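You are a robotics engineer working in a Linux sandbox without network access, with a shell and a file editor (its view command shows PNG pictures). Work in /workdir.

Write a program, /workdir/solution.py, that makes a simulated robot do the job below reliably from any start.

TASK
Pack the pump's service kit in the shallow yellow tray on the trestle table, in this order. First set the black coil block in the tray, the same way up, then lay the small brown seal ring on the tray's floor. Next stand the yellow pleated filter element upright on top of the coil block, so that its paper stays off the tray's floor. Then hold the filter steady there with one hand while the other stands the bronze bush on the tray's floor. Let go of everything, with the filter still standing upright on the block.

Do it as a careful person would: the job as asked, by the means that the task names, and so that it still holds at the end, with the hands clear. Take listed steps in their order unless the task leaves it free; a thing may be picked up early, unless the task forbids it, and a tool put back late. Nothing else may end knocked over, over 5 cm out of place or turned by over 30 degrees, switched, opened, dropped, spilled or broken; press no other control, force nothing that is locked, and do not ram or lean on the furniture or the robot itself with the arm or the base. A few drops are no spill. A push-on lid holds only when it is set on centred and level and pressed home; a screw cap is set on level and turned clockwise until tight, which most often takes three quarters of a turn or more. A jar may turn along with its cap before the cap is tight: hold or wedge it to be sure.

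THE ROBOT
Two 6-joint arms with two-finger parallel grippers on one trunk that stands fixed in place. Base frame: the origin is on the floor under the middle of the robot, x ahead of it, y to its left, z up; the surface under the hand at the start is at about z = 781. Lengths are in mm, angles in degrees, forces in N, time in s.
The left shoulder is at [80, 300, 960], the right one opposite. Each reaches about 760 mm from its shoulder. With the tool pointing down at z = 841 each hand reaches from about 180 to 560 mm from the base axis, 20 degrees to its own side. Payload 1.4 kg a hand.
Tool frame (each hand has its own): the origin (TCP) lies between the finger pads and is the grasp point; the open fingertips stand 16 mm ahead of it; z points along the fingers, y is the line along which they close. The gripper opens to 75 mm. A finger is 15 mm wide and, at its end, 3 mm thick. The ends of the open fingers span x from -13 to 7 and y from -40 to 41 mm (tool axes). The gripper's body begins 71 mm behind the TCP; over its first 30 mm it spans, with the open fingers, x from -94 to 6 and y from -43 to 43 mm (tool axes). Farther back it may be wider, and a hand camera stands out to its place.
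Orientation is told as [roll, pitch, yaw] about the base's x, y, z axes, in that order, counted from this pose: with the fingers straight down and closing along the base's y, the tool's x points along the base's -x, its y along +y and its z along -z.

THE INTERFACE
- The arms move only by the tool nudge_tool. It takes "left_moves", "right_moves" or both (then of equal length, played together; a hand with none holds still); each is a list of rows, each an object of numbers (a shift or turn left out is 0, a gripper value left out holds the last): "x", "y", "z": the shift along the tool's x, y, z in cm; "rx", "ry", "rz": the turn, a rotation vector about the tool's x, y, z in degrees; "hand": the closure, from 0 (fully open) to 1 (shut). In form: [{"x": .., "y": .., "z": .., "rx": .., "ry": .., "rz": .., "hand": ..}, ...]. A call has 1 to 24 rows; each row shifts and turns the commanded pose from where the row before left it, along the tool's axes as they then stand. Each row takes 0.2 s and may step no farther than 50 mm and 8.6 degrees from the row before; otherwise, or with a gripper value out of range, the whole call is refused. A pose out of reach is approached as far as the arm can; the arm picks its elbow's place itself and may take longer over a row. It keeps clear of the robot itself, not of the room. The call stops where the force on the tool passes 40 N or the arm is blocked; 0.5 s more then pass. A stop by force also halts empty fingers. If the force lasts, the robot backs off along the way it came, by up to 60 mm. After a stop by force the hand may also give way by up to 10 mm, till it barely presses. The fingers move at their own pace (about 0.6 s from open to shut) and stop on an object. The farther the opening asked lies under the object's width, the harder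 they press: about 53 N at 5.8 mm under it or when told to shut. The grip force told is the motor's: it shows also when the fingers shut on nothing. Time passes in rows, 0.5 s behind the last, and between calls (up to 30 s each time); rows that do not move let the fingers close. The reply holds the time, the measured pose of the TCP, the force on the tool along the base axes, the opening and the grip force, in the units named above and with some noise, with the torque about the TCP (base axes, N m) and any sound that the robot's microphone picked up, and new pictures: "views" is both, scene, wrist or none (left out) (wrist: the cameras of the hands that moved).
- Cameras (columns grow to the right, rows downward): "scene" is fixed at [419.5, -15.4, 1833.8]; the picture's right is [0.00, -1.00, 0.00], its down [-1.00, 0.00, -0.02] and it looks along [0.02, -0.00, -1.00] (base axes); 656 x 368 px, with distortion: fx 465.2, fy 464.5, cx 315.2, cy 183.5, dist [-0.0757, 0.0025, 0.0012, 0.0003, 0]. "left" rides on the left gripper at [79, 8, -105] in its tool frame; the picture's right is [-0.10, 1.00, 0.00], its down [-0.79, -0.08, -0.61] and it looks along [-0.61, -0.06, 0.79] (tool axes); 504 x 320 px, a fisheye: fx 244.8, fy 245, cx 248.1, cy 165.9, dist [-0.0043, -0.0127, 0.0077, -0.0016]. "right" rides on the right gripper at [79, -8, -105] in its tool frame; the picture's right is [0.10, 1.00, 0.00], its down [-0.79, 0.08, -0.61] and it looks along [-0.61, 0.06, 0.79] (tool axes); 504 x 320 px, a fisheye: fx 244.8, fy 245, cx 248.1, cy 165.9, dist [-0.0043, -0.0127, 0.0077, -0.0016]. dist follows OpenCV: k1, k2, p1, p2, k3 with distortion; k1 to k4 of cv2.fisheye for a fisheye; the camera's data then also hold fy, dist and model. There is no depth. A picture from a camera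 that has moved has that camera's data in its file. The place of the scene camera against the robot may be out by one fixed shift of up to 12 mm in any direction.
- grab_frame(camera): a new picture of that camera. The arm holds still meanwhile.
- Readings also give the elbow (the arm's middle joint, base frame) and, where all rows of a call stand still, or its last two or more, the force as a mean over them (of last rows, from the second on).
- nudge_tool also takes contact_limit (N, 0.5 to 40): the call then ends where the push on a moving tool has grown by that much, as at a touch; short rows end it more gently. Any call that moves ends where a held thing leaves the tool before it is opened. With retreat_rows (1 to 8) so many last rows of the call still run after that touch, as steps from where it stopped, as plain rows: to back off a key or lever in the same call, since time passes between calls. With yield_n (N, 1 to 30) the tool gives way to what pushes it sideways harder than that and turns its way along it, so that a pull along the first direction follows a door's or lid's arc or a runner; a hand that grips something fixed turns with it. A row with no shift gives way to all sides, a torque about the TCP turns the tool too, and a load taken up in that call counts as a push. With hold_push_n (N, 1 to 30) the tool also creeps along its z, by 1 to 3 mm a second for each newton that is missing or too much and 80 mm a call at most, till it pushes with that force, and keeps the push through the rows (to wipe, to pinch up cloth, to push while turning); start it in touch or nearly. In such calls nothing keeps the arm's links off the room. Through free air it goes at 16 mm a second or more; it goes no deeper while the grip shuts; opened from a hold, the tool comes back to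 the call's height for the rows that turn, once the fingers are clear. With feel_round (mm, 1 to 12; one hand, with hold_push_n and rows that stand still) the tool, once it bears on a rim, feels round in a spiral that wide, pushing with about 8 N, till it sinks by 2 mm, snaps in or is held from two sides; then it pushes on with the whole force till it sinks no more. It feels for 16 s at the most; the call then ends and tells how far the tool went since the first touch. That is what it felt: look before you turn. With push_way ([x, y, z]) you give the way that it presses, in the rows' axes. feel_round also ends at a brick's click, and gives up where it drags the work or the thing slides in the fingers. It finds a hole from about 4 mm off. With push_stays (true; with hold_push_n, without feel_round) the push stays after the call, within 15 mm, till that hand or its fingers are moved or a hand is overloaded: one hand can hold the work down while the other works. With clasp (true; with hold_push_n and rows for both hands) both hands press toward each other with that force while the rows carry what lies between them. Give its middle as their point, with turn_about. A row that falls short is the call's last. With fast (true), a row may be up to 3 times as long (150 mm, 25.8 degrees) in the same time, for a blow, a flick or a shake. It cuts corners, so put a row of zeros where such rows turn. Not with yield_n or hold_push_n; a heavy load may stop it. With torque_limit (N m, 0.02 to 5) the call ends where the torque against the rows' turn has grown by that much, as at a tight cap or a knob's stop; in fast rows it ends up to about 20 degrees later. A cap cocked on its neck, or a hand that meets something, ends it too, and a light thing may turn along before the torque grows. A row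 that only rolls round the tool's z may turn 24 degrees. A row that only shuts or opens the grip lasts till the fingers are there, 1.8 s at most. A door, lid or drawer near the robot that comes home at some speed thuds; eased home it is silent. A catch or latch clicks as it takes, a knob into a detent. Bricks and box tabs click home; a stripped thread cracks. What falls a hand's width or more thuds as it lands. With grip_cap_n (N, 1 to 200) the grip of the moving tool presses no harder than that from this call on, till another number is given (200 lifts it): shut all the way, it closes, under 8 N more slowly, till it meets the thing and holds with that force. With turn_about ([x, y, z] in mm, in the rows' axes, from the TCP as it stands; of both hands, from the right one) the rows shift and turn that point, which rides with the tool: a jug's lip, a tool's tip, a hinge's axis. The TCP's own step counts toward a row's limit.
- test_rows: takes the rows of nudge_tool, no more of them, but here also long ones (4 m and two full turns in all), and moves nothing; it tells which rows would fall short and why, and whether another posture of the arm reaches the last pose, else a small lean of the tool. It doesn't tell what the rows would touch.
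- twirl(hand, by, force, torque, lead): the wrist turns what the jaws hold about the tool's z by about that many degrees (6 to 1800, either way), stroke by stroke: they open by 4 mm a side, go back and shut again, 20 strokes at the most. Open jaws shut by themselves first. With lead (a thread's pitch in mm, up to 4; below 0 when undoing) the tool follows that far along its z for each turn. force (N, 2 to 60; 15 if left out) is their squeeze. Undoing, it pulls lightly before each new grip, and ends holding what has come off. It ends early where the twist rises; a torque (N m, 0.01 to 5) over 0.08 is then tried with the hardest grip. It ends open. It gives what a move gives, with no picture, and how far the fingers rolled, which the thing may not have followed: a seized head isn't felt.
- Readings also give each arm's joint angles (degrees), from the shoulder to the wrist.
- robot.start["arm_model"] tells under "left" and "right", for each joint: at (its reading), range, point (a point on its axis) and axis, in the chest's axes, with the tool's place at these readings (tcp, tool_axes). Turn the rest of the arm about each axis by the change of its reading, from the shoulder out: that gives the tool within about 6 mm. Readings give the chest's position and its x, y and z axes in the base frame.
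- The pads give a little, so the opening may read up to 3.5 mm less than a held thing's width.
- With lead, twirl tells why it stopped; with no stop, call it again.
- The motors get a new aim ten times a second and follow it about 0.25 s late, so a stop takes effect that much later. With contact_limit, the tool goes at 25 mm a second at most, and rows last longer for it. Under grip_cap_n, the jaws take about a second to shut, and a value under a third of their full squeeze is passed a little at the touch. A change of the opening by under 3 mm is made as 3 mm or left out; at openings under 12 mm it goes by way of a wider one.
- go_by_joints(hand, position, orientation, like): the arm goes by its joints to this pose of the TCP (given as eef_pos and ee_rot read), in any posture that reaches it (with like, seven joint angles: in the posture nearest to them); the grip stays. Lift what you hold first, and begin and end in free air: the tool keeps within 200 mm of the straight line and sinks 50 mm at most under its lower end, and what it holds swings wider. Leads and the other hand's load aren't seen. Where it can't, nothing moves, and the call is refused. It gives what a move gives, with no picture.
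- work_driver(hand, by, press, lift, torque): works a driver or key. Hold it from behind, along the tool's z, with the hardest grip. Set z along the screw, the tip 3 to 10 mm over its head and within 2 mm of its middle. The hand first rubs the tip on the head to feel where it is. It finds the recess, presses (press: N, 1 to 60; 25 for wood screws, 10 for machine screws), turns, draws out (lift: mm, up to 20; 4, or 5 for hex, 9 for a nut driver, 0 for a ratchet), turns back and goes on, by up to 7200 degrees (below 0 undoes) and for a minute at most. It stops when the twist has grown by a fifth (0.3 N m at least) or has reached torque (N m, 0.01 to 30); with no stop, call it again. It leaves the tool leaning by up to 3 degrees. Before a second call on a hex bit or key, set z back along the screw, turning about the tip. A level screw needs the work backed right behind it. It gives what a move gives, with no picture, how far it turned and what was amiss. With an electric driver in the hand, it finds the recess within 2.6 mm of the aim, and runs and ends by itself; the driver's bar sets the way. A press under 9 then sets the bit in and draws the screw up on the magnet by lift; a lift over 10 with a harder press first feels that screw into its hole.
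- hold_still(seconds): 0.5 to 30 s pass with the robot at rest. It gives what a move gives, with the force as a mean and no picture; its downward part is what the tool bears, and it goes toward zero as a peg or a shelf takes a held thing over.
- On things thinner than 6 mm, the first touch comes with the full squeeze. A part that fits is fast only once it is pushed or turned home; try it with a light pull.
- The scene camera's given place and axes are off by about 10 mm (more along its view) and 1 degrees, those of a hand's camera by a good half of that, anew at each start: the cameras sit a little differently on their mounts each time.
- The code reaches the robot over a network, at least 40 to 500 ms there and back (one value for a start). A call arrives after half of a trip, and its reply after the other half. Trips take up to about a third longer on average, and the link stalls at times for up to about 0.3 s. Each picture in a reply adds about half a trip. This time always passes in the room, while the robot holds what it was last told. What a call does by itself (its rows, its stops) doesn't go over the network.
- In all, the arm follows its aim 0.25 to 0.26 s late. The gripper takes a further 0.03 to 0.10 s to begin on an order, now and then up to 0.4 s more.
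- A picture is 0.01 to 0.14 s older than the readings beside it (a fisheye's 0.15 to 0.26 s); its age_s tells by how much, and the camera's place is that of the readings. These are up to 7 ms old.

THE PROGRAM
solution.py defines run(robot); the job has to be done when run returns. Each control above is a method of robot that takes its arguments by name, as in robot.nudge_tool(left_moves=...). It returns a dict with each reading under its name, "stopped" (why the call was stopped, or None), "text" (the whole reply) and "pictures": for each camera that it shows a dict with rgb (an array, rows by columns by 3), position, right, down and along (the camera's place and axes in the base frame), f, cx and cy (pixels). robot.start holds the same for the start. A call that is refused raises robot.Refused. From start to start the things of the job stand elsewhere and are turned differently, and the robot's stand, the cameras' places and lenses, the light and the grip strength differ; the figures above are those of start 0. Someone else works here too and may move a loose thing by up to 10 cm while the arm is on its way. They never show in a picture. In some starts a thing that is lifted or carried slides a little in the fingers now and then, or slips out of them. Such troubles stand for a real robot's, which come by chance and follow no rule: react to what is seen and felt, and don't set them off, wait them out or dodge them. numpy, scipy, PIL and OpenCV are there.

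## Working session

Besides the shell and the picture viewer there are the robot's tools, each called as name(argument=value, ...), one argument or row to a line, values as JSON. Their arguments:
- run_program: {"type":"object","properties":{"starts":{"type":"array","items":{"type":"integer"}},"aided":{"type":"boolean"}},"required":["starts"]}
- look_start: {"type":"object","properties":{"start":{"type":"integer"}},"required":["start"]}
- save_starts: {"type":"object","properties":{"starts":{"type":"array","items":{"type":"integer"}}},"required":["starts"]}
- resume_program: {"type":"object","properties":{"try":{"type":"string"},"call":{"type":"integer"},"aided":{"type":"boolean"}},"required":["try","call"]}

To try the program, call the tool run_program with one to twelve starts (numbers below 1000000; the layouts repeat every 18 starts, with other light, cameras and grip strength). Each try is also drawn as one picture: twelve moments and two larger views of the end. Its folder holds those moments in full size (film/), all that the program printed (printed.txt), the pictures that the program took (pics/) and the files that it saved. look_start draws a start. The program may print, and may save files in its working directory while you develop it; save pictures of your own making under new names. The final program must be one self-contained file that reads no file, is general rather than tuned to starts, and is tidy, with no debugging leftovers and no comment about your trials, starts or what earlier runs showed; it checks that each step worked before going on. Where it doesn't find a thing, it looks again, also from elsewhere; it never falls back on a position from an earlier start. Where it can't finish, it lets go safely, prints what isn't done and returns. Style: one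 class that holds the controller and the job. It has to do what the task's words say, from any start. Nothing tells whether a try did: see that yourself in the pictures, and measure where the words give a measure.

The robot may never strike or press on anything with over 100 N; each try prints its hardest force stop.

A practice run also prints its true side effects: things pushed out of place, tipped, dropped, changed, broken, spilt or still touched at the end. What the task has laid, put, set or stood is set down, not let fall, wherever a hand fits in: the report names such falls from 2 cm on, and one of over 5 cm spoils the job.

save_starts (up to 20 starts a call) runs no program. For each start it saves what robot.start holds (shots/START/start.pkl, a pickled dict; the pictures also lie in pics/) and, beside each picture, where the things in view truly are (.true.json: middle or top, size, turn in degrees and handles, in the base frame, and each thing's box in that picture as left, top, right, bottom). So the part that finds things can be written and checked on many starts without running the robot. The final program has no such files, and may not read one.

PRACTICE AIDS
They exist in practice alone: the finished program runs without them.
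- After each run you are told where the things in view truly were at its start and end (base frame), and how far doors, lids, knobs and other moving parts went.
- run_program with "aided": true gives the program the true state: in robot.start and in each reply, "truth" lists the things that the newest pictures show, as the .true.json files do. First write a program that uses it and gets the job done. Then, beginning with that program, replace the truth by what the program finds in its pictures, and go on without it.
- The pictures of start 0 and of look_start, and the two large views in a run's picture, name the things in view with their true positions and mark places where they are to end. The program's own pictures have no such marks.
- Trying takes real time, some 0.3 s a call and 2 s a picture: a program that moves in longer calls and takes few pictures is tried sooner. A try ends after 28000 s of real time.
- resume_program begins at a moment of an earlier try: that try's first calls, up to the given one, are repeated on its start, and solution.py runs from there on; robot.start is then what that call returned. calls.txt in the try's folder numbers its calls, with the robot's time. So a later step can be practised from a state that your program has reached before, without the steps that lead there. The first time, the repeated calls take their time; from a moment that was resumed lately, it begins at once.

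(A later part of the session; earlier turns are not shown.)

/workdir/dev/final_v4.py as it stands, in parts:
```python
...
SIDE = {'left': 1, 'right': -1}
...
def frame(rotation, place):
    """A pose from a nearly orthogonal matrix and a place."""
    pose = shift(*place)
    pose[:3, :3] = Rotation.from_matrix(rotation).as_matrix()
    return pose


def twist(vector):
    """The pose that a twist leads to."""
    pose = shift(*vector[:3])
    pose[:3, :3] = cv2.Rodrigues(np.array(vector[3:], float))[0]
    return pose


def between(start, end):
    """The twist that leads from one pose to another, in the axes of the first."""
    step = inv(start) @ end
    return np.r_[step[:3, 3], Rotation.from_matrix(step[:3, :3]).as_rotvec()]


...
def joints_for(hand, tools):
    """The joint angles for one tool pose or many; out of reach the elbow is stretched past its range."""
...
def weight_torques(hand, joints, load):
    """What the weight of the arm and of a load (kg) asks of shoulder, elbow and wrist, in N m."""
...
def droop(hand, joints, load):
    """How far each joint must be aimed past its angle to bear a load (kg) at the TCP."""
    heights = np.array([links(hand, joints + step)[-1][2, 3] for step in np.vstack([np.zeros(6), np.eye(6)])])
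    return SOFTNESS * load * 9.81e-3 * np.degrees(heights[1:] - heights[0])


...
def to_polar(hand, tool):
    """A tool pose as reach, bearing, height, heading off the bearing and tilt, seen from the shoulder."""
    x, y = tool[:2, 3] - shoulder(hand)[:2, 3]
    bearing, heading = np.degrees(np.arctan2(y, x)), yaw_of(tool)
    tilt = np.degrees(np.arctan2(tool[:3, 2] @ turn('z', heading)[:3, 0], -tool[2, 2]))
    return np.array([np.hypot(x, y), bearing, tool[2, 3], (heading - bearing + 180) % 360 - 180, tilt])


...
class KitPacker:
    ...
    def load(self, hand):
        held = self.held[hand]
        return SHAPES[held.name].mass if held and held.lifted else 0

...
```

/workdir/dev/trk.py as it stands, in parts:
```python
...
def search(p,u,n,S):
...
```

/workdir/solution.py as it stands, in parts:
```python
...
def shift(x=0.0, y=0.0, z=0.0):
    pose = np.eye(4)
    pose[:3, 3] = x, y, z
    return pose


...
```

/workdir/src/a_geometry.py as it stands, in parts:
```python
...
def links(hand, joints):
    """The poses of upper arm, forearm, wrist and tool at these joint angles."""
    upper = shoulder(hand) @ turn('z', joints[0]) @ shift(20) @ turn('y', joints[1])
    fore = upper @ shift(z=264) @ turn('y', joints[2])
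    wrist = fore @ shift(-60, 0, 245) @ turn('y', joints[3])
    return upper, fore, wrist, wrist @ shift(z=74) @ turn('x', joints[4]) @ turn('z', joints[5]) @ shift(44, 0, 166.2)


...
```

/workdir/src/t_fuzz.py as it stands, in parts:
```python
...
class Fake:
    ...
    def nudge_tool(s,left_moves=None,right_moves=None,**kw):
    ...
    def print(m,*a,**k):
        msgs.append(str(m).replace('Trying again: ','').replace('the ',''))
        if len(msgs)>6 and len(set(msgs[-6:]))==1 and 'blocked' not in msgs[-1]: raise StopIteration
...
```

```bash
cd /workdir/runs; sed -n '/^PLAN coil/,/^PLAN seal/p' 017_start400/out.txt | cut -c1-200 | grep -v "^        [a-z]" | head -150
```

```text
PLAN coil block () right  (67.8s)
GRASP right coil block
    #23 t224 r 24 rows [487.3  27.7 973.2] F [4.8 3.4 2.8] op 75.0 0.2  
    #24 t226 r 7 rows [445.9 136.9 973.2] F [-0.3 -0.6  0.4] op 75.0 0.0  
         miss [-3.5 -0.1 -1. ] [-0.   0.1 -0.8]
    #25 look right want []: fing 0.82, coil 0.78, filt 0.77, tray 0.76, seal 0.76, bush 0.59  (1.5s)
    #26 t231 r 9 rows [446.6 139.2 869.1] F [-0.1  0.6  2. ] op 75.0 0.1  
         miss [-2.9  1.6  0.6] [-0.2 -0.2  0.1]
    #27 look right want ['coil']: tray 0.80, seal 0.75, filt 0.71, coil 0.63  (1.4s)
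    #28 t236 r 8 rows [470.3 148.4 839.9] F [-6.8 -7.8 -0. ] op 75.0 0.0  
         miss [-1.9 -0.4 -3.7] [0.1 0.3 0.3]
    #29 look right want ['coil']: seal 0.76, coil 0.63, filt 0.56, tray 0.36  (1.4s)
    #30 t241 r 8 rows [488.8 157.7 827.7] F [-6.7 -7.2  0.9] op 75.0 0.0  
         miss [0.9 0.6 1.4] [ 0.3 -0.2  0. ]
    #31 look right want ['coil']: seal 0.75, coil 0.54, filt 0.39  (1.3s)
    #32 t245 r 5 rows [493.9 158.5 815. ] F [-6.5 -7.1  0.4] op 75.0 0.0  
         miss [ 0.1 -1.6 -4.2] [ 0.   0.5 -0.2]
    #33 t247 r 6 rows [494.7 160.8 819.1] F [ 4.5  5.3 -0.6] op 75.0 0.2  
         miss [ 0.8  0.7 -0.1] [ 0.2 -0.1  0. ]
    #34 t249 r 4 rows [495.  161.7 818.7] F [ 5.1  5.7 -0.3] op 59.9 52.1 {'grip_cap_n': 200} 
  gripped at [633.7  47.3 819.6 -20.   44.4] TCP in part [ 1.7 -0.  38.5]
      TRUTH moved coil block [489.0, 164.0, 813.0] -> [473.0, 150.0, 814.0] tilt 1
    #35 t255 r 24 rows [479.4 147.9 820.7] F [  0.7   0.8 -14.4] op 60.1 51.9  STOP stopped in row 24 (right hand): the arm was blocked; the commanded pose is now the measured one stops so far: 1
PRINT Trying again: stopped in row 24 (right hand): the arm was blocked; the commanded pose is now the measured one.
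SET DOWN right
      TRUTH moved coil block [473.0, 150.0, 814.0] -> [446.0, 125.0, 818.0] tilt 4
    #36 t259 r 9 rows [454.  123.  826.7] F [  1.7   1.8 -14.9] op 59.3 50.4  STOP stopped in row 9 (right hand): the arm was blocked; the commanded pose is now the measured one stops so far: 2
SET DOWN right
      TRUTH moved coil block [446.0, 125.0, 818.0] -> [447.0, 129.0, 917.0] tilt 4
    #37 t262 r 9 rows [456.  124.7 926.9] F [ -6.6  -7.4 -15.4] op 59.9 51.6   stops so far: 2
         miss [ 2.1  2.4 37. ] [-1.5 -6.7  1.2]
      TRUTH moved coil block [447.0, 129.0, 917.0] -> [495.0, 168.0, 900.0] tilt 13
    #38 t264 r 9 rows [501.3 166.1 910.1] F [ -5.5  -7.8 -11.1] op 59.9 52.2   stops so far: 2
         miss [ 4.2  3.  18.1] [-0.2 -1.7  1. ]
      in hand: change [ 5.2 -0.1 -0.6] [  0.1 -10.2   0.1] err[-2.4 -1.2 -4.6] yaw0.1 TILT 13 tilt 11.9
    #39 look right want []: seal 0.78, tray 0.58, filt 0.42  (1.4s)
      TRUTH moved coil block [495.0, 168.0, 900.0] -> [474.0, 151.0, 814.0] tilt 1
    #40 t269 r 6 rows [480.6 149.8 820.5] F [  0.8   0.5 -10.2] op 59.9 52.8  STOP stopped in row 6 (right hand): the arm was blocked; the commanded pose is now the measured one stops so far: 3
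PRINT Trying again: stopped in row 6 (right hand): the arm was blocked; the commanded pose is now the measured one.
SET DOWN right
      TRUTH moved coil block [474.0, 151.0, 814.0] -> [447.0, 127.0, 815.0] tilt 3
    #41 t273 r 9 rows [455.5 125.5 823.8] F [ -0.1   0.2 -12.8] op 59.5 51.4  STOP stopped in row 9 (right hand): the arm was blocked; the commanded pose is now the measured one stops so far: 4
SET DOWN right
      TRUTH moved coil block [447.0, 127.0, 815.0] -> [452.0, 134.0, 902.0] tilt 8
    #42 t275 r 7 rows [461.  129.4 912. ] F [  0.8   0.7 -14.4] op 59.9 52.0   stops so far: 4
         miss [ 5.3  4.2 44.9] [-1.3 -7.5  1.2]
      TRUTH moved coil block [452.0, 134.0, 902.0] -> [470.0, 103.0, 869.0] tilt 3
    #43 t278 r 7 rows [478.6 100.1 878.6] F [  7.9   8.8 -11.1] op 59.9 51.7   stops so far: 4
         miss [ 0.9  1.1 10.5] [-0.1 -0.4  0.3]
      TRUTH moved coil block [470.0, 103.0, 869.0] -> [473.0, 107.0, 854.0] tilt 4
    #44 t279 r 4 rows [481.7 104.2 862.8] F [ 0.3  1.1 -9.1] op 59.9 51.9   stops so far: 4
         miss [ 3.8  4.9 14.6] [-0.7 -1.5  0.2]
    #45 look scene want []: tray 0.93, filt 0.82, bush 0.72  (0.7s)
      TRUTH moved coil block [473.0, 107.0, 854.0] -> [469.0, 101.0, 838.0] tilt 3
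    #46 t283 r 5 rows [477.2  98.4 846.7] F [ 0.2  0.5 -9.5] op 59.9 51.7   stops so far: 4
         miss [-0.1 -0.9 -1.4] [0. 0. 0.]
      in hand: change [1.4 0.2 0.4] [ 0.1 -2.9 -0.1] err[ 0.6 -1.9 -0.6] yaw-0.2 TILT 3 tilt 2.8
    #47 look right want []: tray 0.84, seal 0.74, filt 0.60  (1.3s)
      TRUTH moved coil block [469.0, 101.0, 838.0] -> [465.0, 98.0, 817.0] tilt 1
    #48 t287 r 7 rows [473.8  96.2 825.7] F [ -9.9  -9.2 -11.9] op 59.9 52.2   stops so far: 4
         miss [-4.1 -2.1 -6. ] [-0.2  0.4 -0.1]
      TRUTH moved coil block [465.0, 98.0, 817.0] -> [471.0, 101.0, 826.0] tilt 0
    #49 t289 r 5 rows [479.8  99.1 834.2] F [ -9.6  -9.3 -11.7] op 59.9 51.9   stops so far: 4
         miss [1.9 0.8 2.4] [-0.1 -0.2  0.1]
      in hand: change [-0. -0.  0.] [ 0. -0. -0.] err[ 0.8 -0.2 -0. ] yaw-0.1 tilt 0.3
    #50 look right want []: tray 0.84, seal 0.72, filt 0.57  (1.6s)
      TRUTH moved coil block [471.0, 101.0, 826.0] -> [470.0, 100.0, 814.0] tilt 0
    #51 t295 r 12 rows [477.   98.8 821.7] F [ 2.9  2.7 -6.9] op 59.9 51.7   stops so far: 4
         miss [-1.2  0.5 -0. ] [-0.2  0.1 -0. ]
    #52 t297 r 4 rows [476.9  99.  821.7] F [ 6.3  6.2 -5.1] op 59.9 52.2   stops so far: 4
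    #53 t298 r 4 rows [477.1  98.9 821.4] F [ 0.1  0.3 -4.3] op 59.9 52.0   stops so far: 4
    #54 t301 r 11 rows [476.1  97.8 819. ] F [6.2 6.3 3.7] op 59.9 51.7   stops so far: 4
  down at [576.8  44.3 820.4 -14.2  31.7] part [469.4 101.  781.8] in tray [ 33.7 211.2   0.9]
LET GO right
    #55 t304 r 3 rows [475.9  98.  819.1] F [-0.5 -0.8  0. ] op 74.9 0.1   stops so far: 4
    #56 t307 r 10 rows [444.6  78.4 878.6] F [4.5 4.1 0.1] op 74.9 0.0   stops so far: 4
         miss [ 0.5 -0.6 -8.6] [-0.2  0.2 -0.2]
    #57 look right want ['coil']: tray 0.87, seal 0.73, coil 0.65, filt 0.52, bush 0.30  (1.8s)
    #58 t312 r 10 rows [441.8  75.1 967.9] F [-6.3 -7.5 -3.1] op 74.9 0.2   stops so far: 4
         miss [-2.6 -3.1 -6.1] [ 0.4  1.2 -0.1]
    #59 t318 r 24 rows [ 360.7 -379.5  975. ] F [ 3.1 -0.5  1.4] op 74.9 0.1   stops so far: 4
    #60 t320 r 4 rows [ 328.5 -402.9  974. ] F [ 4.9 -0.7  1.7] op 74.9 0.1   stops so far: 4
         miss [-1.4  2.6 -0.4] [ 0.1 -0.5  0.4]
    #61 look scene want ['tray', 'coil', 'seal', 'filt', 'bush']: tray 0.92, filt 0.82, bush 0.71, seal 0.65, coil 0.43  (2.1s)
PLAN coil block () right  (0.1s)
GRASP right coil block
    #62 t328 r 24 rows [452.7  33.9 972.9] F [-9.5 -9.8 -4.9] op 74.9 0.0   stops so far: 4
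    #63 t330 r 5 rows [435.8  77.1 973.1] F [-8.  -9.5 -4.6] op 74.9 0.0   stops so far: 4
         miss [-5.4 -1.1 -0.4] [-0.1  0.1 -0.2]
    #64 look right want []: tray 0.87, filt 0.76, seal 0.73, coil 0.71, bush 0.53  (1.1s)
    #65 t335 r 9 rows [438.9  78.8 876.6] F [-2.9 -3.3  0.2] op 74.9 0.0   stops so far: 4
         miss [-2.3  0.6 -3.2] [-0.1  0.3 -0.2]
    #66 look right want ['coil']: tray 0.87, seal 0.74, coil 0.67, filt 0.38, bush 0.33  (2.0s)
    #67 t340 r 7 rows [456.8  86.8 849.7] F [-6.1 -5.3 -0.1] op 74.9 0.0   stops so far: 4
         miss [-1.1  0.7  0.1] [-0.2  0.1 -0.1]
    #68 look right want ['coil']: tray 0.86, seal 0.73, coil 0.64, filt 0.38, bush 0.36  (1.4s)
    #69 t344 r 8 rows [468.2  92.5 827.5] F [-8.1 -7.   0. ] op 74.9 0.1   stops so far: 4
         miss [-0.8  0.2 -0.8] [ 0.   0.1 -0. ]
    #70 look right want ['coil']: tray 0.85, seal 0.72, coil 0.59, filt 0.38  (1.8s)
    #71 t349 r 5 rows [473.7  97.  821. ] F [-7.8 -7.3 -0.2] op 74.9 0.0   stops so far: 4
         miss [0.4 2.1 1.3] [ 0.1 -0.2  0.1]
    #72 t351 r 4 rows [474.9  96.6 820.7] F [-3.6 -2.5  0.8] op 59.9 51.9 {'grip_cap_n': 200}  stops so far: 4
  gripped at [574.7  44.4 821.2 -14.9  30.4] TCP in part [ 2.2 -0.  40. ]
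      TRUTH moved coil block [470.0, 100.0, 813.0] -> [466.0, 97.0, 829.0] tilt 2
    #73 t356 r 21 rows [472.3  94.6 840.7] F [ -2.   -1.9 -15. ] op 59.9 52.3   stops so far: 4
         miss [-3.  -2.5 -7.8] [-0.   1.3 -0.3]
      in hand: change [-0.1 -0.1 -0.1] [ 0.1 -0.  -0.1] err[-0.4  1.1  1.9] yaw0.0 TILT 2 tilt 1.3
    #74 look right want []: tray 0.85, seal 0.70, filt 0.34  (1.2s)
SET DOWN right
      TRUTH moved coil block [466.0, 97.0, 829.0] -> [464.0, 96.0, 905.0] tilt 2
    #75 t361 r 9 rows [469.9  91.6 915.1] F [ -7.8  -7.3 -13.3] op 59.9 52.1   stops so far: 4
         miss [-1.9 -2.4  2.4] [-0.1  0.4 -0.1]
      TRUTH moved coil block [464.0, 96.0, 905.0] -> [413.0, -158.0, 899.0] tilt 1
    #76 t366 r 24 rows [ 418.7 -160.   904.9] F [ 5.5  3.2 -9.3] op 59.9 51.5   stops so far: 4
    #77 t368 r 1 rows [ 418.6 -160.1  904.9] F [  5.3   2.1 -10.9] op 59.9 52.1   stops so far: 4
         miss [-0.8  0.8 -3.4] [ 0.6  0.6 -0.1]
      in hand: change [ 0.   0.1 -0.3] [0.  0.2 0.1] err[ 2.  -0.2 -0.4] yaw-0.0 TILT 1 tilt 0.9
    #78 look right want []: tray 0.83, filt 0.62, seal 0.46, bush 0.32  (1.9s)
      TRUTH moved coil block [413.0, -158.0, 899.0] -> [414.0, -159.0, 843.0] tilt 0
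    #79 t372 r 6 rows [ 419.5 -160.2  848.4] F [-0.7 -0.  -9.1] op 59.9 52.3   stops so far: 4
         miss [-0.7  1.3 -0.1] [ 0.4  0.2 -0. ]
    #80 look scene want []: tray 0.91, filt 0.83, bush 0.71, seal 0.66  (1.2s)
      in hand: change [-0.   0.   0.1] [-0.  -0.1  0. ] err[ 1.4  0.7 -1. ] yaw-0.1 tilt 0.5
    #81 look right want []: tray 0.84, filt 0.63, seal 0.52, bush 0.35  (1.6s)
      TRUTH moved coil block [414.0, -159.0, 843.0] -> [416.0, -160.0, 829.0] tilt 0
    #82 t378 r 6 rows [ 422.1 -161.8  833.9] F [-0.6  0.9 -8.2] op 59.9 52.3   stops so far: 4
         miss [ 0.4 -0.7  0.7] [-0.1 -0.2  0. ]
      in hand: change [-0.1  0.1 -0. ] [0.  0.1 0.1] err[ 0.9  0.3 -1. ] yaw0.3 tilt 0.2
    #83 look right want []: tray 0.81, filt 0.60, seal 0.51, bush 0.36  (1.2s)
      TRUTH moved coil block [416.0, -160.0, 829.0] -> [418.0, -160.0, 818.0] tilt 0
    #84 t383 r 7 rows [ 424.  -160.9  823. ] F [-0.3  0.1 -7.5] op 59.9 52.0   stops so far: 4
         miss [ 0.7 -0.  -0.1] [ 0.1 -0.2 -0.1]
    #85 t384 r 4 rows [ 424.  -160.8  822.8] F [ 0.3  0.  -5. ] op 59.9 52.8   stops so far: 4
    #86 t386 r 4 rows [ 424.1 -160.4  822.5] F [ 0.4  0.1 -3.5] op 59.9 52.1   stops so far: 4
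    #87 t389 r 8 rows [ 423.3 -160.9  821.4] F [-1.2 -0.7  0. ] op 59.9 52.0   stops so far: 4
  down at [386.9  21.5 825.1 -12.3  31.1] part [ 418.1 -158.8  784.7] in tray [-58.8 -37.9   3.8]
LET GO right
    #88 t391 r 3 rows [ 423.1 -160.9  821.3] F [ 0.3  0.1 -0.2] op 74.9 0.2   stops so far: 4
    #89 t394 r 10 rows [ 390.7 -165.8  889.9] F [ 2.7 -0.2 -1.2] op 74.9 0.0   stops so far: 4
         miss [ 3.8  0.6 -0.4] [-0.2 -1.4 -0. ]
    #90 look right want ['coil']: tray 0.90, coil 0.83, filt 0.58, seal 0.48, bush 0.35  (1.6s)
    #91 t398 r 7 rows [ 384.  -168.4  970.6] F [ 0.2 -0.6 -2.9] op 74.9 0.0   stops so far: 4
         miss [-5.7 -2.5 -1. ] [ 0.1  0.5 -0.1]
    #92 t403 r 17 rows [ 329.3 -404.5  975.5] F [-0.5  0.9 -0.2] op 74.9 0.1   stops so far: 4
         miss [-1.7  1.8 -0.4] [-0.4 -0.4  0.5]
    #93 look scene want ['tray', 'coil', 'seal', 'filt', 'bush']: tray 0.92, filt 0.82, coil 0.74, bush 0.71, seal 0.65  (1.9s)
PLAN seal ring () left  (1.9s)
```

```bash
cd /workdir/src; cat > t_lead2.py <<'P'
import sys,glob,pickle,json
sys.path.insert(0,'/workdir/dev')
from final_v4 import *
np.set_printoptions(precision=1,suppress=True,linewidth=200)
def mp(r,h):
    R=Rotation.from_euler('xyz',r[h+'_ee_rot'],degrees=True).as_matrix()
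    return frame(R@np.diag([-1,1,-1]),r[h+'_eef_pos'])
L=pickle.load(open(f'/workdir/runs/{sys.argv[1]}/log.pkl','rb'))
cmd={h:mp(L[0][2],h) for h in SIDE}
for i,(n,kw,r) in enumerate(L[1:],1):
    if n!='nudge_tool' or isinstance(r,str): continue
    h='left' if 'left_moves' in kw else 'right'
    for row in kw[h+'_moves']:
        cmd[h]=cmd[h]@twist(np.r_[[10*row.get(k,0) for k in 'xyz'],np.radians([row.get(k,0) for k in ('rx','ry','rz')])])
    m=mp(r,h); d=between(m,cmd[h]); q=joints_for(h,m); dj=joints_for(h,cmd[h])-q
    if int(sys.argv[2])<=i<=int(sys.argv[3]): print(i,h[0],len(kw[h+'_moves']),to_polar(h,m),'q',q,'lead',dj,'droop',droop(h,q,1.1),'%.0f %.1f'%(norm(d[:3]),np.degrees(norm(d[3:]))),'tq',weight_torques(h,q,1.1),'STOP' if r['stopped'] else '', [l for l in r['text'].split('\n') if 'reach' in l or 'short' in l])
    if r['stopped']: cmd[h]=m
P
python t_lead2.py 017_start400 33 54; python t_lead2.py 017_start400 72 79;  python t_lead2.py 007_start19 50 58; python t_lead2.py 008_start47 46 50
```

```text
33 r 6 [633.5  46.7 819.1 -17.6  42.7] q [49.3 65.8 47.3 26.1 14.  14.7] lead [-0.1  1.5 -3.8  1.3  0.2  0.1] droop [ 0.  -5.6 -2.8 -7.5  1.4 -0. ] 10 1.1 tq [18.   9.   2.2]  []
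34 r 4 [634.3  46.7 818.7 -17.7  43. ] q [49.3 65.7 47.9 25.3 13.8 15. ] lead [-0.1  1.6 -4.4  2.1  0.4 -0.2] droop [ 0.  -5.6 -2.8 -7.6  1.4  0. ] 10 0.8 tq [18.   9.   2.2]  []
35 r 24 [613.6  46.9 820.7 -17.4  37.7] q [49.3 64.4 47.3 32.5 12.8 15.3] lead [-0.  -4.8 -9.5 -9.4  2.8 -0.5] droop [ 0.  -5.4 -2.7 -6.3  1.3 -0. ] 159 23.7 tq [17.6  8.7  1.9] STOP []
36 r 9 [578.1  47.  826.7 -16.7  30.3] q [49.1 61.  49.8 40.8 11.3 15.3] lead [ -0.3  -5.  -12.4  -5.7   1.4   0.5] droop [ 0.  -5.1 -2.5 -4.6  1.2 -0.1] 161 23.2 tq [16.9  8.3  1.4] STOP []
37 r 9 [580.7  47.  926.9 -16.8  37.3] q [48.6 49.5 51.1 43.1  9.6 15.9] lead [ -0.3   4.6 -13.8   4.4  -0.2   0.1] droop [ 0.  -5.1 -2.7 -6.5  0.9  0.1] 42 4.8 tq [16.3  8.8  1.9]  []
38 r 9 [641.9  46.6 910.1 -18.1  45.9] q [49.2 63.2 33.4 39.3 14.2 15.3] lead [  0.1   7.7 -18.1   5.    0.6  -0.3] droop [ 0.  -5.7 -2.9 -8.2  1.4  0.1] 34 5.3 tq [18.   9.2  2.4]  []
40 r 6 [615.8  46.9 820.5 -17.3  37. ] q [49.3 66.4 43.2 35.3 12.6 15.2] lead [ 0.1 -2.6 -0.6 -8.2  1.3 -0. ] droop [ 0.  -5.4 -2.7 -6.2  1.3 -0. ] 61 11.4 tq [17.8  8.7  1.8] STOP []
41 r 9 [580.9  47.1 823.8 -16.5  30.3] q [49.1 61.9 48.6 40.9 10.8 15.1] lead [ -0.3  -2.1 -15.7  -3.    1.4   0.7] droop [ 0.  -5.1 -2.5 -4.6  1.2 -0.1] 146 21.0 tq [17.   8.3  1.4] STOP []
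42 r 7 [587.5  47.  912.  -16.5  38. ] q [48.6 50.8 52.4 39.8  9.7 15.5] lead [ -0.3   2.9 -12.    3.6  -0.5   0.3] droop [ 0.  -5.2 -2.7 -6.7  0.9  0.1] 48 5.6 tq [16.5  8.9  2. ]  []
43 r 7 [579.1  43.7 878.6 -12.5  33.7] q [44.9 53.6 53.2 40.2  7.2 11.7] lead [-0.2  0.4 -6.7  1.1 -0.2 -0.7] droop [ 0.  -5.1 -2.6 -5.7  0.7  0. ] 41 5.1 tq [16.6  8.6  1.7]  []
44 r 4 [584.1  43.8 862.8 -12.2  34.9] q [44.8 54.  56.5 35.1  6.7 11.5] lead [-0.1  0.7 -2.5 -0.5  0.1 -0.6] droop [ 0.  -5.2 -2.6 -6.   0.6  0.1] 15 2.3 tq [16.7  8.7  1.8]  []
46 r 5 [576.9  43.7 846.7 -12.4  33.3] q [44.8 54.5 58.8 34.2  7.1 11.6] lead [-0.1  0.5 -2.2 -0.1  0.3 -0.7] droop [ 0.  -5.1 -2.6 -5.6  0.7  0. ] 13 1.8 tq [16.5  8.5  1.7]  []
48 r 7 [572.9  43.8 825.7 -12.5  29.9] q [44.6 58.1 55.5 37.1  6.2 11.9] lead [-0.3  0.8 -3.8  1.7  0.  -0.4] droop [ 0.  -5.1 -2.5 -4.8  0.6  0. ] 15 1.3 tq [16.7  8.3  1.5]  []
49 r 5 [579.2  43.6 834.2 -12.5  30.5] q [44.4 59.1 52.  39.1  6.2 11.9] lead [-0.1  0.7 -3.1  1.2  0.5 -0.4] droop [ 0.  -5.1 -2.5 -5.   0.6  0. ] 13 1.4 tq [16.9  8.4  1.5]  []
51 r 12 [577.   43.7 821.7 -12.5  30.2] q [44.6 59.3 54.2 36.8  6.2 11.9] lead [ 0.1  0.1  0.1 -0.7  0.7 -0.5] droop [ 0.  -5.1 -2.5 -4.9  0.5  0. ] 3 0.9 tq [16.8  8.3  1.5]  []
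52 r 4 [577.1  43.7 821.7 -12.5  30.3] q [44.6 59.2 54.5 36.6  6.2 11.9] lead [ 0.1  0.3  0.4 -1.1  0.6 -0.5] droop [ 0.  -5.1 -2.5 -4.9  0.6  0. ] 5 0.9 tq [16.8  8.3  1.5]  []
53 r 4 [577.1  43.7 821.4 -12.6  30.3] q [44.6 59.3 54.4 36.6  6.2 12. ] lead [ 0.1  0.4  0.9 -1.7  0.6 -0.5] droop [ 0.  -5.1 -2.5 -4.9  0.6  0. ] 7 0.9 tq [16.8  8.3  1.5]  []
54 r 11 [575.7  43.7 819.  -12.3  30.1] q [44.6 59.2 55.1 36.2  6.1 11.7] lead [-0.   2.9  4.2  3.5 -0.3 -0.5] droop [ 0.  -5.1 -2.5 -4.9  0.6  0. ] 69 10.7 tq [16.8  8.3  1.5]  []
72 r 4 [574.   43.7 820.7 -12.6  29. ] q [44.7 60.  52.8 38.9  6.4 11.9] lead [-0.2  2.7  4.6  3.7 -0.8 -1.1] droop [ 0.  -5.1 -2.4 -4.6  0.6  0. ] 70 11.2 tq [16.8  8.3  1.4]  []
73 r 21 [570.7  43.7 840.7 -12.3  28. ] q [44.6 59.3 49.2 44.1  6.1 11.7] lead [-0.2 -0.7 -5.4  2.5  0.  -0.8] droop [ 0.  -5.  -2.4 -4.3  0.6  0. ] 37 3.6 tq [16.7  8.3  1.4]  []
75 r 9 [566.9  43.7 915.1 -12.1  27.6] q [44.4 61.1 28.6 63.2  5.6 11.6] lead [ -0.1   6.8 -14.8   7.2   0.2  -0.6] droop [ 0.  -5.  -2.4 -4.2  0.5  0. ] 14 1.0 tq [16.7  8.1  1.4]  []
76 r 24 [385.1  21.3 904.9 -10.9  28.5] q [ 22.8  11.4 111.2  29.5   6.2  10.7] lead [ 0.2  0.9 -8.2  5.3  3.4 -2.8] droop [ 0.  -3.3 -2.3 -4.4  0.6 -0. ] 41 4.7 tq [9.9 8.  1.4]  []
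77 r 1 [384.9  21.3 904.9 -10.9  28.4] q [ 22.7  11.4 111.1  29.7   6.1  10.7] lead [ 0.2  0.8 -8.2  5.2  3.5 -2.8] droop [ 0.  -3.3 -2.3 -4.4  0.6 -0. ] 41 4.8 tq [9.9 8.  1.4]  []
79 r 6 [385.7  21.2 848.4 -11.   28.9] q [ 22.8  16.6 118.8  16.3   6.5  10.8] lead [-0.7 -0.4 -5.1  4.3  3.  -3.7] droop [ 0.  -3.3 -2.2 -4.5  0.7 -0. ] 32 4.6 tq [10.1  7.3  1.4]  []
50 r 5 [568.8   8.9 832.7   5.6  37.3] q [ 8.  49.4 73.2 20.3 -4.5 -4.8] lead [ 0.3 -3.6 -2.2 -8.5  0.1  0. ] droop [ 0.  -5.  -2.6 -6.6 -0.4  0. ] 84 14.3 tq [16.   8.5  2. ]  []
51 r 4 [570.    8.8 832.    5.3  37.7] q [ 8.  49.3 73.7 19.5 -3.7 -4.7] lead [ 0.2 -5.  -2.5 -8.  -0.   0.2] droop [ 0.  -5.  -2.6 -6.7 -0.3  0. ] 98 15.5 tq [16.   8.5  2. ]  []
53 r 4 [568.9   9.1 831.2   5.2  37.5] q [ 8.2 49.3 73.7 19.6 -4.2 -4.5] lead [ 0.1 -5.6 -2.9 -7.7 -0.6  0.1] droop [ 0.  -5.  -2.6 -6.7 -0.4  0. ] 105 16.1 tq [16.   8.5  2. ]  []
54 r 4 [569.    8.9 831.7   5.5  37.6] q [ 8.  49.2 73.8 19.5 -4.2 -4.8] lead [-0.  -6.  -3.2 -7.3 -0.1 -0.2] droop [ 0.  -5.  -2.6 -6.7 -0.3  0. ] 110 16.5 tq [16.   8.5  2. ]  []
55 r 4 [568.8   8.8 833.    5.5  37.5] q [ 8.  49.1 73.7 19.9 -4.  -4.8] lead [-0.  -6.4 -3.3 -7.3  0.1  0.1] droop [ 0.  -5.  -2.6 -6.7 -0.3  0. ] 115 16.9 tq [16.   8.5  2. ]  []
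56 r 20 [572.    8.7 826.7   5.3  38. ] q [ 8.1 50.  73.8 18.3 -3.6 -4.8] lead [-0.  -2.9 -1.3 -9.4 -0.1  0.2] droop [ 0.  -5.1 -2.6 -6.8 -0.3  0. ] 75 13.7 tq [16.1  8.5  2. ]  []
57 r 13 [570.7   8.8 823.6   5.4  37.6] q [ 8.1 50.3 73.8 18.4 -3.8 -4.8] lead [ 0.1  1.1 -0.5 -1.2 -0.2 -0.4] droop [ 0.  -5.  -2.6 -6.7 -0.3  0. ] 7 0.8 tq [16.1  8.5  2. ]  []
58 r 3 [570.6   8.8 824.1   5.3  37.6] q [ 8.1 50.2 73.9 18.5 -3.7 -4.7] lead [ 0.1  1.2 -0.5 -1.3 -0.2 -0.5] droop [ 0.  -5.  -2.6 -6.7 -0.3  0. ] 8 0.9 tq [16.   8.5  2. ]  []
46 r 4 [523.   49.4 831.   31.5  41.5] q [ 45.1  39.7  92.3  11.4 -21.1 -29.8] lead [ 0.  -0.7 -0.5 -0.  -0.3  0.4] droop [ 0.  -4.6 -2.5 -6.7 -1.9 -0.1] 10 1.1 tq [14.3  8.1  2. ]  []
47 r 11 [522.7  49.5 830.8  31.5  41.6] q [ 45.2  39.5  92.7  11.  -21.  -29.8] lead [ 0.1 -4.2 -2.4 -6.6 -2.   0.1] droop [ 0.  -4.6 -2.5 -6.7 -1.9 -0.1] 82 13.3 tq [14.3  8.1  2. ] STOP []
48 r 6 [501.3  49.1 849.6  31.4  36.6] q [ 45.3  36.1  91.3  20.7 -19.1 -30.2] lead [ 0.1 -5.  -3.6 -4.6 -1.4  0. ] droop [ 0.  -4.4 -2.4 -5.6 -1.7 -0.1] 87 13.3 tq [13.8  8.   1.7]  []
49 r 5 [530.   49.2 869.1  31.4  43.1] q [ 45.   36.2  89.8  15.1 -20.6 -29.9] lead [-0.2 -3.1 -3.6 -5.9 -2.7  0.1] droop [ 0.  -4.7 -2.6 -7.2 -1.7 -0.2] 79 12.9 tq [14.3  8.5  2.1]  []
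50 r 4 [526.3  49.3 863.8  31.5  42.5] q [ 45.   36.6  89.9  15.8 -21.4 -29.7] lead [-0.1 -2.7 -3.1 -5.7 -2.7  0.1] droop [ 0.  -4.6 -2.6 -6.9 -1.9 -0.1] 71 11.8 tq [14.3  8.4  2. ]  []
```

```bash
cd /workdir/runs; python - <<'P'
import glob,re
rows=[]
for f in sorted(glob.glob('00[89]*/out.txt')+glob.glob('01*/out.txt')):
    L=open(f).read().split('\n'); cur=None
    for i,l in enumerate(L):
        if l.startswith('GRASP'): cur=l
        if l.startswith('  gripped at') and 'coil' in cur:
            pol=[float(x) for x in re.search(r'\[(.*?)\]',l).group(1).split()]
            nx=[m for m in L[i+1:i+8] if not 'TRUTH' in m]
            call=nx[0]; miss=next((m.strip() for m in nx[:3] if 'miss' in m),'')
            rows.append((pol[0],pol[4],pol[3],f[:-8],cur[6],re.search(r'(\d+) rows',call).group(1) if 'rows' in call else '', 'STOP' if 'STOP' in call else '',miss))
for r in sorted(rows): print(*r)
P
for d in 015_start399 015_start409 010_start219; do echo $d; cat $d/printed.txt; done
```

```text
413.6 37.9 -16.3 013_start111 l 19 STOP 
413.8 37.9 -16.2 012_start111 l 19  miss [-3.1  2.4 -3.4] [0.  0.4 0. ]
418.0 38.3 -16.3 014_start111 l 19 STOP 
418.6 44.3 -14.2 014_start111 l 20  miss [ 0.4  0.1 -0.5] [-0.2  0.   0.1]
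418.9 37.6 -16.3 013_start219 l 19  miss [-1.2  2.2 -2.2] [-0.2  0.   0. ]
420.3 44.3 -15.9 013_start111 l 20  miss [-0.5  1.3 -2.1] [-0.3 -0.2  0.1]
420.4 38.0 -15.9 008_start39 l 12  miss [-3.1  2.8 -2.9] [-0.1  0.6 -0. ]
420.9 38.0 -16.7 014_start219 l 18  miss [-0.1  1.5 -2.3] [-0.3  0.2  0. ]
421.9 38.1 -16.5 013_start21 l 19  miss [-2.4  2.5 -1.2] [-0.2  0.2 -0.2]
422.0 38.7 -16.4 013_start39 l 19  miss [-2.6  1.5 -1.4] [-0.2 -0.   0.2]
422.1 38.1 -16.6 014_start21 l 18  miss [-2.1  1.8 -1.3] [-0.2  0.   0. ]
422.1 38.3 -17.0 012_start219 l 19  miss [-0.9  2.3 -3.1] [-0.3  0.4 -0.1]
424.6 38.2 -16.8 016_start399 l 18  miss [-0.3  1.2  0.1] [-0.2 -0.2  0.2]
434.0 9.6 -65.9 014_start320 r 15  miss [ 2.4  0.1 -1.1] [-0.4 -0.1  0.3]
442.2 19.8 38.3 012_start218 r 15  miss [-4.9 -3.  -3.1] [-0.9  0.8  0.4]
443.3 19.5 38.4 014_start218 r 16  miss [-1.3 -2.5 -0.9] [-0.4  0.5  0.3]
447.5 19.9 38.2 008_start56 r 9  miss [-2.6 -0.8 -5.3] [-0.9  0.9  0.3]
447.9 20.4 39.0 008_start38 r 9  miss [-2.6 -2.4 -3. ] [-0.7  0.5  0.4]
468.2 9.9 -74.5 012_start212 r 16  miss [ 0.7  0.8 -1.7] [ 0.1 -0.  -0. ]
469.0 10.2 -74.5 014_start212 r 17  miss [ 1.8 -0.5 -1.9] [-0.1 -0.2  0.2]
477.9 19.7 85.3 012_start107 r 15  miss [-1.2 -0.7 -2.6] [-0.9 -0.2  0.3]
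479.0 20.0 85.9 008_start53 r 9  miss [-0.8  1.3  3.1] [-0.1 -0.3  0. ]
486.3 9.6 -4.3 008_start51 r 10  miss [-0.9 -0.8 -7.1] [ 0.   0.2 -0. ]
490.9 20.2 -46.9 013_start39 r 16  miss [-3.5 -1.  -2.5] [ 0.6  0.7 -0.1]
492.3 20.1 -36.0 008_start43 r 10  miss [-1.  -1.7 -5.5] [0.3 0.4 0.1]
501.1 20.0 -35.0 012_start312 r 16  miss [-4.4 -3.5 -7.4] [ 0.8  1.4 -0.3]
501.2 19.9 -46.6 008_start49 r 10  miss [-2.8 -2.4 -3.7] [ 0.7  0.5 -0.3]
501.8 20.1 -46.2 016_start409 r 16  miss [-1.9 -2.7 -4.1] [ 0.7  0.5 -0.1]
502.3 20.1 -34.8 013_start312 r 15  miss [-3.1 -2.5 -4.1] [ 0.6  1.2 -0.3]
503.8 20.2 -34.4 008_start60 r 8  miss [-3.2 -3.1 -4.1] [ 0.8  1.1 -0.3]
508.5 30.2 36.8 008_start54 r 10  miss [-3.1 -2.6 -6.8] [-0.3  0.6  0.4]
512.4 38.0 29.8 008_start47 r 11 STOP 
513.4 19.6 30.2 008_start47 r 11  miss [-1.5 -2.5 -6.3] [-0.1  0.6  0.2]
514.6 30.0 40.8 008_start54 r 9  miss [-2.  -2.1 -8.4] [-0.6  0.8  0.6]
514.7 20.1 40.7 008_start62 r 10  miss [-1.4 -1.5 -5.2] [-0.6  0.6  0.3]
518.0 37.8 -16.4 014_start27 l 20  miss [-4.8  0.6 -8.7] [ 0.2  1.5 -0.3]
521.0 38.5 -16.2 014_start315 l 20  miss [-2.7  1.5 -6.2] [-0.1  1.1 -0.2]
533.5 30.1 -32.1 013_start102 r 19  miss [-1.1 -2.5 -7.3] [ 0.5  0.7 -0.1]
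533.5 30.7 -32.3 012_start102 r 19  miss [-1.6 -3.8 -5.8] [0.2 0.7 0.1]
535.1 20.0 -21.5 012_start112 r 17  miss [-2.8 -2.4 -5.4] [ 0.3  1.  -0.1]
536.9 20.4 -21.5 016_start400 r 18  miss [-2.4 -2.  -5.1] [ 0.1  0.7 -0. ]
538.3 30.0 -21.0 008_start40 r 11  miss [-3.7 -3.5 -7.1] [ 0.5  1.5 -0.2]
574.7 30.4 -14.9 017_start400 r 21  miss [-3.  -2.5 -7.8] [-0.   1.3 -0.3]
633.7 44.4 -20.0 017_start400 r 24 STOP 
015_start399
Trying again: the coil block is not where it was.
Trying again: stopped in row 4 (left hand): the arm was blocked; the commanded pose is now the measured one.
The kit is packed.
015_start409
Trying again: the coil block has moved.
Trying again: the coil block is not in the fingers.
Trying again: stopped in row 22 (right hand): the arm was blocked; the commanded pose is now the measured one.
The kit is packed.
010_start219
Trying again: the coil block is not where it was.
Trying again: stopped in row 4 (left hand): the arm was blocked; the commanded pose is now the measured one.
The kit is packed.
```

```bash
cd /workdir; sed -n '66,74p' runs/017_start400/calls.txt; cat src/a_geometry.py > solution.py; cat >> solution.py <<'P'

np.set_printoptions(precision=1,suppress=True,linewidth=200)
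def run(robot):
    h='right'
    def mp(r):
        R=Rotation.from_euler('xyz',r[h+'_ee_rot'],degrees=True).as_matrix()
        return frame(R@np.diag([-1,1,-1]),r[h+'_eef_pos'])
    r=robot.start; T0=mp(r); q0=joints_for(h,T0); aim=q0.copy()
    print('start',to_polar(h,T0),q0,r[h+'_opening'])
    def go(new,pace):
        nonlocal aim
        a,b=links(h,aim)[-1],links(h,new)[-1]; w=between(a,b); n=int(norm(w[:3])/pace)+1; rows=[]; last=a
        for i in range(1,n+1):
            p=a@twist(w*i/n); s=between(last,p); last=p
            rows.append(dict(zip(('x','y','z','rx','ry','rz'),np.r_[s[:3]/10,np.degrees(s[3:])].tolist())))
        r=robot.nudge_tool(right_moves=rows+[{},{}]); aim=new; q=joints_for(h,mp(r))
        print(len(rows),to_polar(h,mp(r)),'q',q,'lead',aim-q,'tq',weight_torques(h,q,1.1),r[h+'_force'],r['stopped'], r['text'].split('\n')[-1][:150])
        if r['stopped']: aim=q
    d=droop(h,q0,1.1)
    go(q0+d+[0,-5,0,0,0,0],10)
    for i in range(6): go(aim+[0,0,-2,0,0,0],10)
    for i in range(3): go(aim+[0,0,0,-2,0,0],10)
P
```

```text
66 240.8 s nudge_tool
67 241.2 s grab_frame
68 244.7 s nudge_tool
69 246.8 s nudge_tool
70 248.9 s nudge_tool
71 255.1 s nudge_tool
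72 258.6 s nudge_tool
73 261.7 s nudge_tool
74 264.5 s nudge_tool
```

resume_program(
  try="017_start400",
  call=70,
  aided=true,
)

```text
start 400: the program ran to its end; ended at 270 s after 10 calls; force stops 0; side effects: trestle block is still touched; picture: runs/018_start400/film.png
truly, at the start (base frame, mm): coil block middle [415.0, 100.0, 813.0], turned -153.0 degrees; kit tray middle [470.0, -112.0, 803.0], turned 9.0 degrees; small shaft seal middle [446.0, 238.0, 786.0], turned -56.0 degrees; filter element middle [648.0, 89.0, 841.0], turned -64.0 degrees; large bronze bush middle [685.0, 241.0, 798.0], turned -58.0 degrees; gear pump middle [492.0, -379.0, 837.0], turned -80.0 degrees; yellow rag middle [553.0, -567.0, 792.0], its own corners [[471.0, -515.0, 784.0], [470.0, -527.0, 789.0], [457.0, -537.0, 791.0], [475.0, -513.0, 801.0]], 28% lying open
truly, at the end (base frame, mm): coil block middle [471.0, 152.0, 813.0], turned -150.0 degrees; kit tray middle [470.0, -112.0, 803.0], turned 9.0 degrees; small shaft seal middle [446.0, 238.0, 786.0], turned -56.0 degrees; filter element middle [648.0, 89.0, 841.0], turned -64.0 degrees; large bronze bush middle [685.0, 241.0, 798.0], turned -58.0 degrees
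start [634.3  46.7 818.9 -17.7  43. ] [49.3 65.6 47.9 25.4 13.8 15. ] 59.9
17 [606.9  46.9 821.4 -17.1  37.1] q [49.3 62.6 50.4 31.8 12.6 15. ] lead [  0.   -7.6  -5.3 -14.    2.7   0. ] tq [17.4  8.7  1.9] [-3.8, -4.9, -3.3] stopped in row 19 (right hand): the arm was blocked; the commanded pose is now the measured one stopped in row 19 (right hand): the arm was blocked; the commanded pose is now the measured one
2 [607.1  47.  821.7 -17.2  37.2] q [49.3 62.6 50.4 31.7 12.7 15.1] lead [-0.1  0.  -2.   0.1 -0.1 -0.1] tq [17.4  8.7  1.9] [-3.2, -3.0, -6.2] None stops so far: 1
2 [608.1  46.9 822.2 -17.2  37.2] q [49.3 62.9 49.7 32.1 12.6 15.1] lead [ 0.  -0.3 -3.3 -0.3 -0.  -0.1] tq [17.5  8.7  1.9] [-7.2, -10.0, -8.2] None stops so far: 1
2 [610.   47.  822.7 -17.3  37.3] q [49.3 63.4 48.6 32.6 12.6 15.3] lead [-0.1 -0.8 -4.2 -0.8 -0.1 -0.3] tq [17.5  8.7  1.9] [-7.3, -8.8, -10.3] None stops so far: 1
2 [614.1  47.  825.6 -17.2  38.2] q [49.3 63.5 48.2 31.9 12.5 15.1] lead [-0.  -0.9 -5.8 -0.1  0.1 -0.1] tq [17.6  8.8  1.9] [-2.4, -2.9, -11.2] None stops so far: 1
2 [619.9  47.  833.1 -17.3  39.4] q [49.3 63.7 46.7 31.9 12.5 15.2] lead [-0.  -1.  -6.4 -0.2  0.1 -0.2] tq [17.7  8.9  2. ] [-4.6, -6.6, -13.2] None stops so far: 1
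2 [625.2  47.  842.2 -17.3  40.5] q [49.3 63.8 45.  32.4 12.5 15.2] lead [-0.  -1.1 -6.6 -0.6  0.  -0.2] tq [17.8  9.   2.1] [-3.4, -3.9, -13.4] None stops so far: 1
1 [610.1  47.2 819.5 -16.9  36. ] q [49.3 65.1 45.6 35.  11.5 15.2] lead [ 0.  -2.4 -7.2 -5.2  1.1 -0.1] tq [17.6  8.7  1.8] [0.5, 0.7, -1.9] stopped in row 3 (right hand): the arm was blocked; the commanded pose is now the measured one stopped in row 3 (right hand): the arm was blocked; the commanded pose is now the measured one
1 [610.6  47.2 819.8 -16.9  36. ] q [49.3 65.2 45.2 35.2 11.5 15.2] lead [-0.  -0.2  0.4 -2.2 -0.  -0. ] tq [17.6  8.7  1.8] [-7.1, -8.5, -3.1] None stops so far: 2
1 [614.5  47.2 819.7 -16.7  37.1] q [49.2 65.1 45.9 33.4 11.5 14.9] lead [ 0.  -0.1 -0.3 -2.5  0.   0.2] tq [17.7  8.7  1.9] [-1.2, -1.5, -1.8] None stops so far: 2
```

```bash
cd /workdir; python - <<'P'
s=open('solution.py').read()
i=s.index("    go(q0+d+[0,-5")
s=s[:i]+'''    for k in (0.3,0.6,0.8,1.0): go(q0+k*d,10)
    for z in range(8,90,8):
        q=joints_for(h,shift(z=z)@T0); print('   want',q)
        go(q+droop(h,q,1.1),10)
'''
s=s.replace("r['stopped'], r['text'].split('\\n')[-1][:150])","'STOP' if r['stopped'] else '', '%.0f'%norm(between(mp(r),b)[:3]),[l for l in r['text'].split('\\n') if not l.startswith(('left','right','time','chest','stop'))])")
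open('solution.py','w').write(s)
P
```

```text
(no output)
```

resume_program(
  try="017_start400",
  call=70,
  aided=true,
)

```text
start 400: the program ran to its end; ended at 308 s after 15 calls; force stops 0; side effects: trestle block is still touched; picture: runs/019_start400/film.png
truly, at the start (base frame, mm): coil block middle [415.0, 100.0, 813.0], turned -153.0 degrees; kit tray middle [470.0, -112.0, 803.0], turned 9.0 degrees; small shaft seal middle [446.0, 238.0, 786.0], turned -56.0 degrees; filter element middle [648.0, 89.0, 841.0], turned -64.0 degrees; large bronze bush middle [685.0, 241.0, 798.0], turned -58.0 degrees; gear pump middle [492.0, -379.0, 837.0], turned -80.0 degrees; yellow rag middle [553.0, -567.0, 792.0], its own corners [[471.0, -515.0, 784.0], [470.0, -527.0, 789.0], [457.0, -537.0, 791.0], [475.0, -513.0, 801.0]], 28% lying open
truly, at the end (base frame, mm): coil block middle [465.0, 142.0, 868.0], turned -151.0 degrees; kit tray middle [470.0, -112.0, 803.0], turned 9.0 degrees; small shaft seal middle [446.0, 238.0, 786.0], turned -56.0 degrees; filter element middle [648.0, 89.0, 841.0], turned -64.0 degrees; large bronze bush middle [685.0, 241.0, 798.0], turned -58.0 degrees
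4.3  46.7 822.1 -17.8  43.3] q [49.3 65.  48.5 25.  13.9 15.1] lead [ 0.  -3.9 -2.8 -5.7  1.1 -0.1] tq [18.   9.   2.2] [4.6, 4.1, -10.5]  86 []
3 [634.6  46.7 823.6 -17.7  43.3] q [49.3 65.  48.2 25.3 13.8 15. ] lead [-0.  -5.  -3.1 -7.5  1.4 -0. ] tq [18.   9.   2.2] [8.5, 10.2, -11.7]  107 []
   want [49.3 65.1 47.  26.7 13.8 15. ]
1 [631.5  46.8 818.8 -17.7  42.4] q [49.3 65.2 48.4 25.8 13.6 15.1] lead [ 0.  -5.7 -4.2 -6.6  1.7 -0.1] tq [17.9  9.   2.2] [-1.3, -1.5, 0.1] STOP 120 []
   want [49.3 64.7 46.  28.2 13.8 15. ]
13 [619.   46.9 819.5 -17.6  39.2] q [49.2 64.4 48.2 30.  12.9 15.4] lead [ 0.1 -5.3 -5.  -9.4  2.4 -0.4] tq [17.7  8.8  2. ] [-3.2, -4.6, -1.7] STOP 131 []
   want [49.3 64.4 44.9 29.6 13.8 15. ]
14 [615.4  46.9 819.4 -17.4  38.8] q [49.3 63.7 49.5 29.9 13.  15.2] lead [-0.  -5.  -7.4 -7.8  2.2 -0.2] tq [17.6  8.8  2. ] [-4.1, -5.3, -3.4] STOP 139 []
   want [49.3 64.1 43.6 31.2 13.8 15. ]
15 [609.6  46.9 819.6 -17.1  37.6] q [49.3 63.2 49.9 31.3 13.  14.9] lead [-0.  -4.7 -9.1 -7.6  2.3  0.1] tq [17.5  8.7  1.9] [-6.2, -6.8, -4.4] STOP 148 []
   want [49.3 63.9 42.1 32.8 13.8 15. ]
16 [603.7  46.8 821.2 -16.9  36.4] q [49.3 62.6 50.1 32.9 13.  14.7] lead [  0.   -4.4 -10.8  -7.6   2.2   0.3] tq [17.4  8.6  1.8] [0.0, 0.1, -6.4] STOP 156 []
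   want [49.3 63.8 40.5 34.6 13.8 15. ]
17 [598.4  46.7 830.4 -16.7  36.6] q [49.3 60.2 52.7 32.6 13.2 14.4] lead [ -0.   -2.  -15.1  -5.6   2.    0.6] tq [17.2  8.6  1.8] [0.3, 0.1, -11.1] STOP 157 []
   want [49.3 63.8 38.6 36.4 13.8 15. ]
17 [599.9  46.6 846.  -17.   37.7] q [49.3 58.7 52.5 33.3 13.6 14.6] lead [ -0.   -0.5 -16.7  -4.5   1.6   0.4] tq [17.1  8.7  1.9] [0.6, 1.8, -11.4] STOP 149 []
   want [49.3 64.  36.5 38.4 13.8 15. ]
16 [605.1  46.7 867.8 -17.1  39.1] q [49.4 57.7 50.1 35.1 13.5 14.6] lead [ -0.1   0.7 -16.5  -4.3   1.8   0.4] tq [17.2  8.9  2. ] [0.9, 0.0, -10.5] STOP 134 []
   want [49.3 64.4 34.  40.6 13.8 15. ]
15 [604.1  46.7 867.8 -17.1  38.3] q [49.4 58.4 48.4 36.9 13.4 14.7] lead [ -0.1   0.3 -17.2  -3.9   1.9   0.3] tq [17.2  8.8  1.9] [0.7, 1.4, -10.9] STOP 140 []
   want [49.3 65.  30.9 43.  13.8 15. ]
15 [605.9  46.6 888.3 -17.1  39.6] q [49.4 57.2 46.6 38.7 13.9 14.5] lead [ -0.1   2.2 -18.5  -3.3   1.3   0.5] tq [17.2  8.9  2. ] [-1.7, -1.8, -10.9] STOP 128 []
   want [49.3 66.1 27.  45.9 13.8 15. ]
14 [608.5  46.8 892.8 -17.3  39.1] q [49.4 58.8 42.2 41.8 13.3 14.9] lead [ -0.1   1.6 -18.1  -3.5   1.9   0.1] tq [17.3  8.9  2. ] [-0.9, -0.4, -10.1] STOP 129 []
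```

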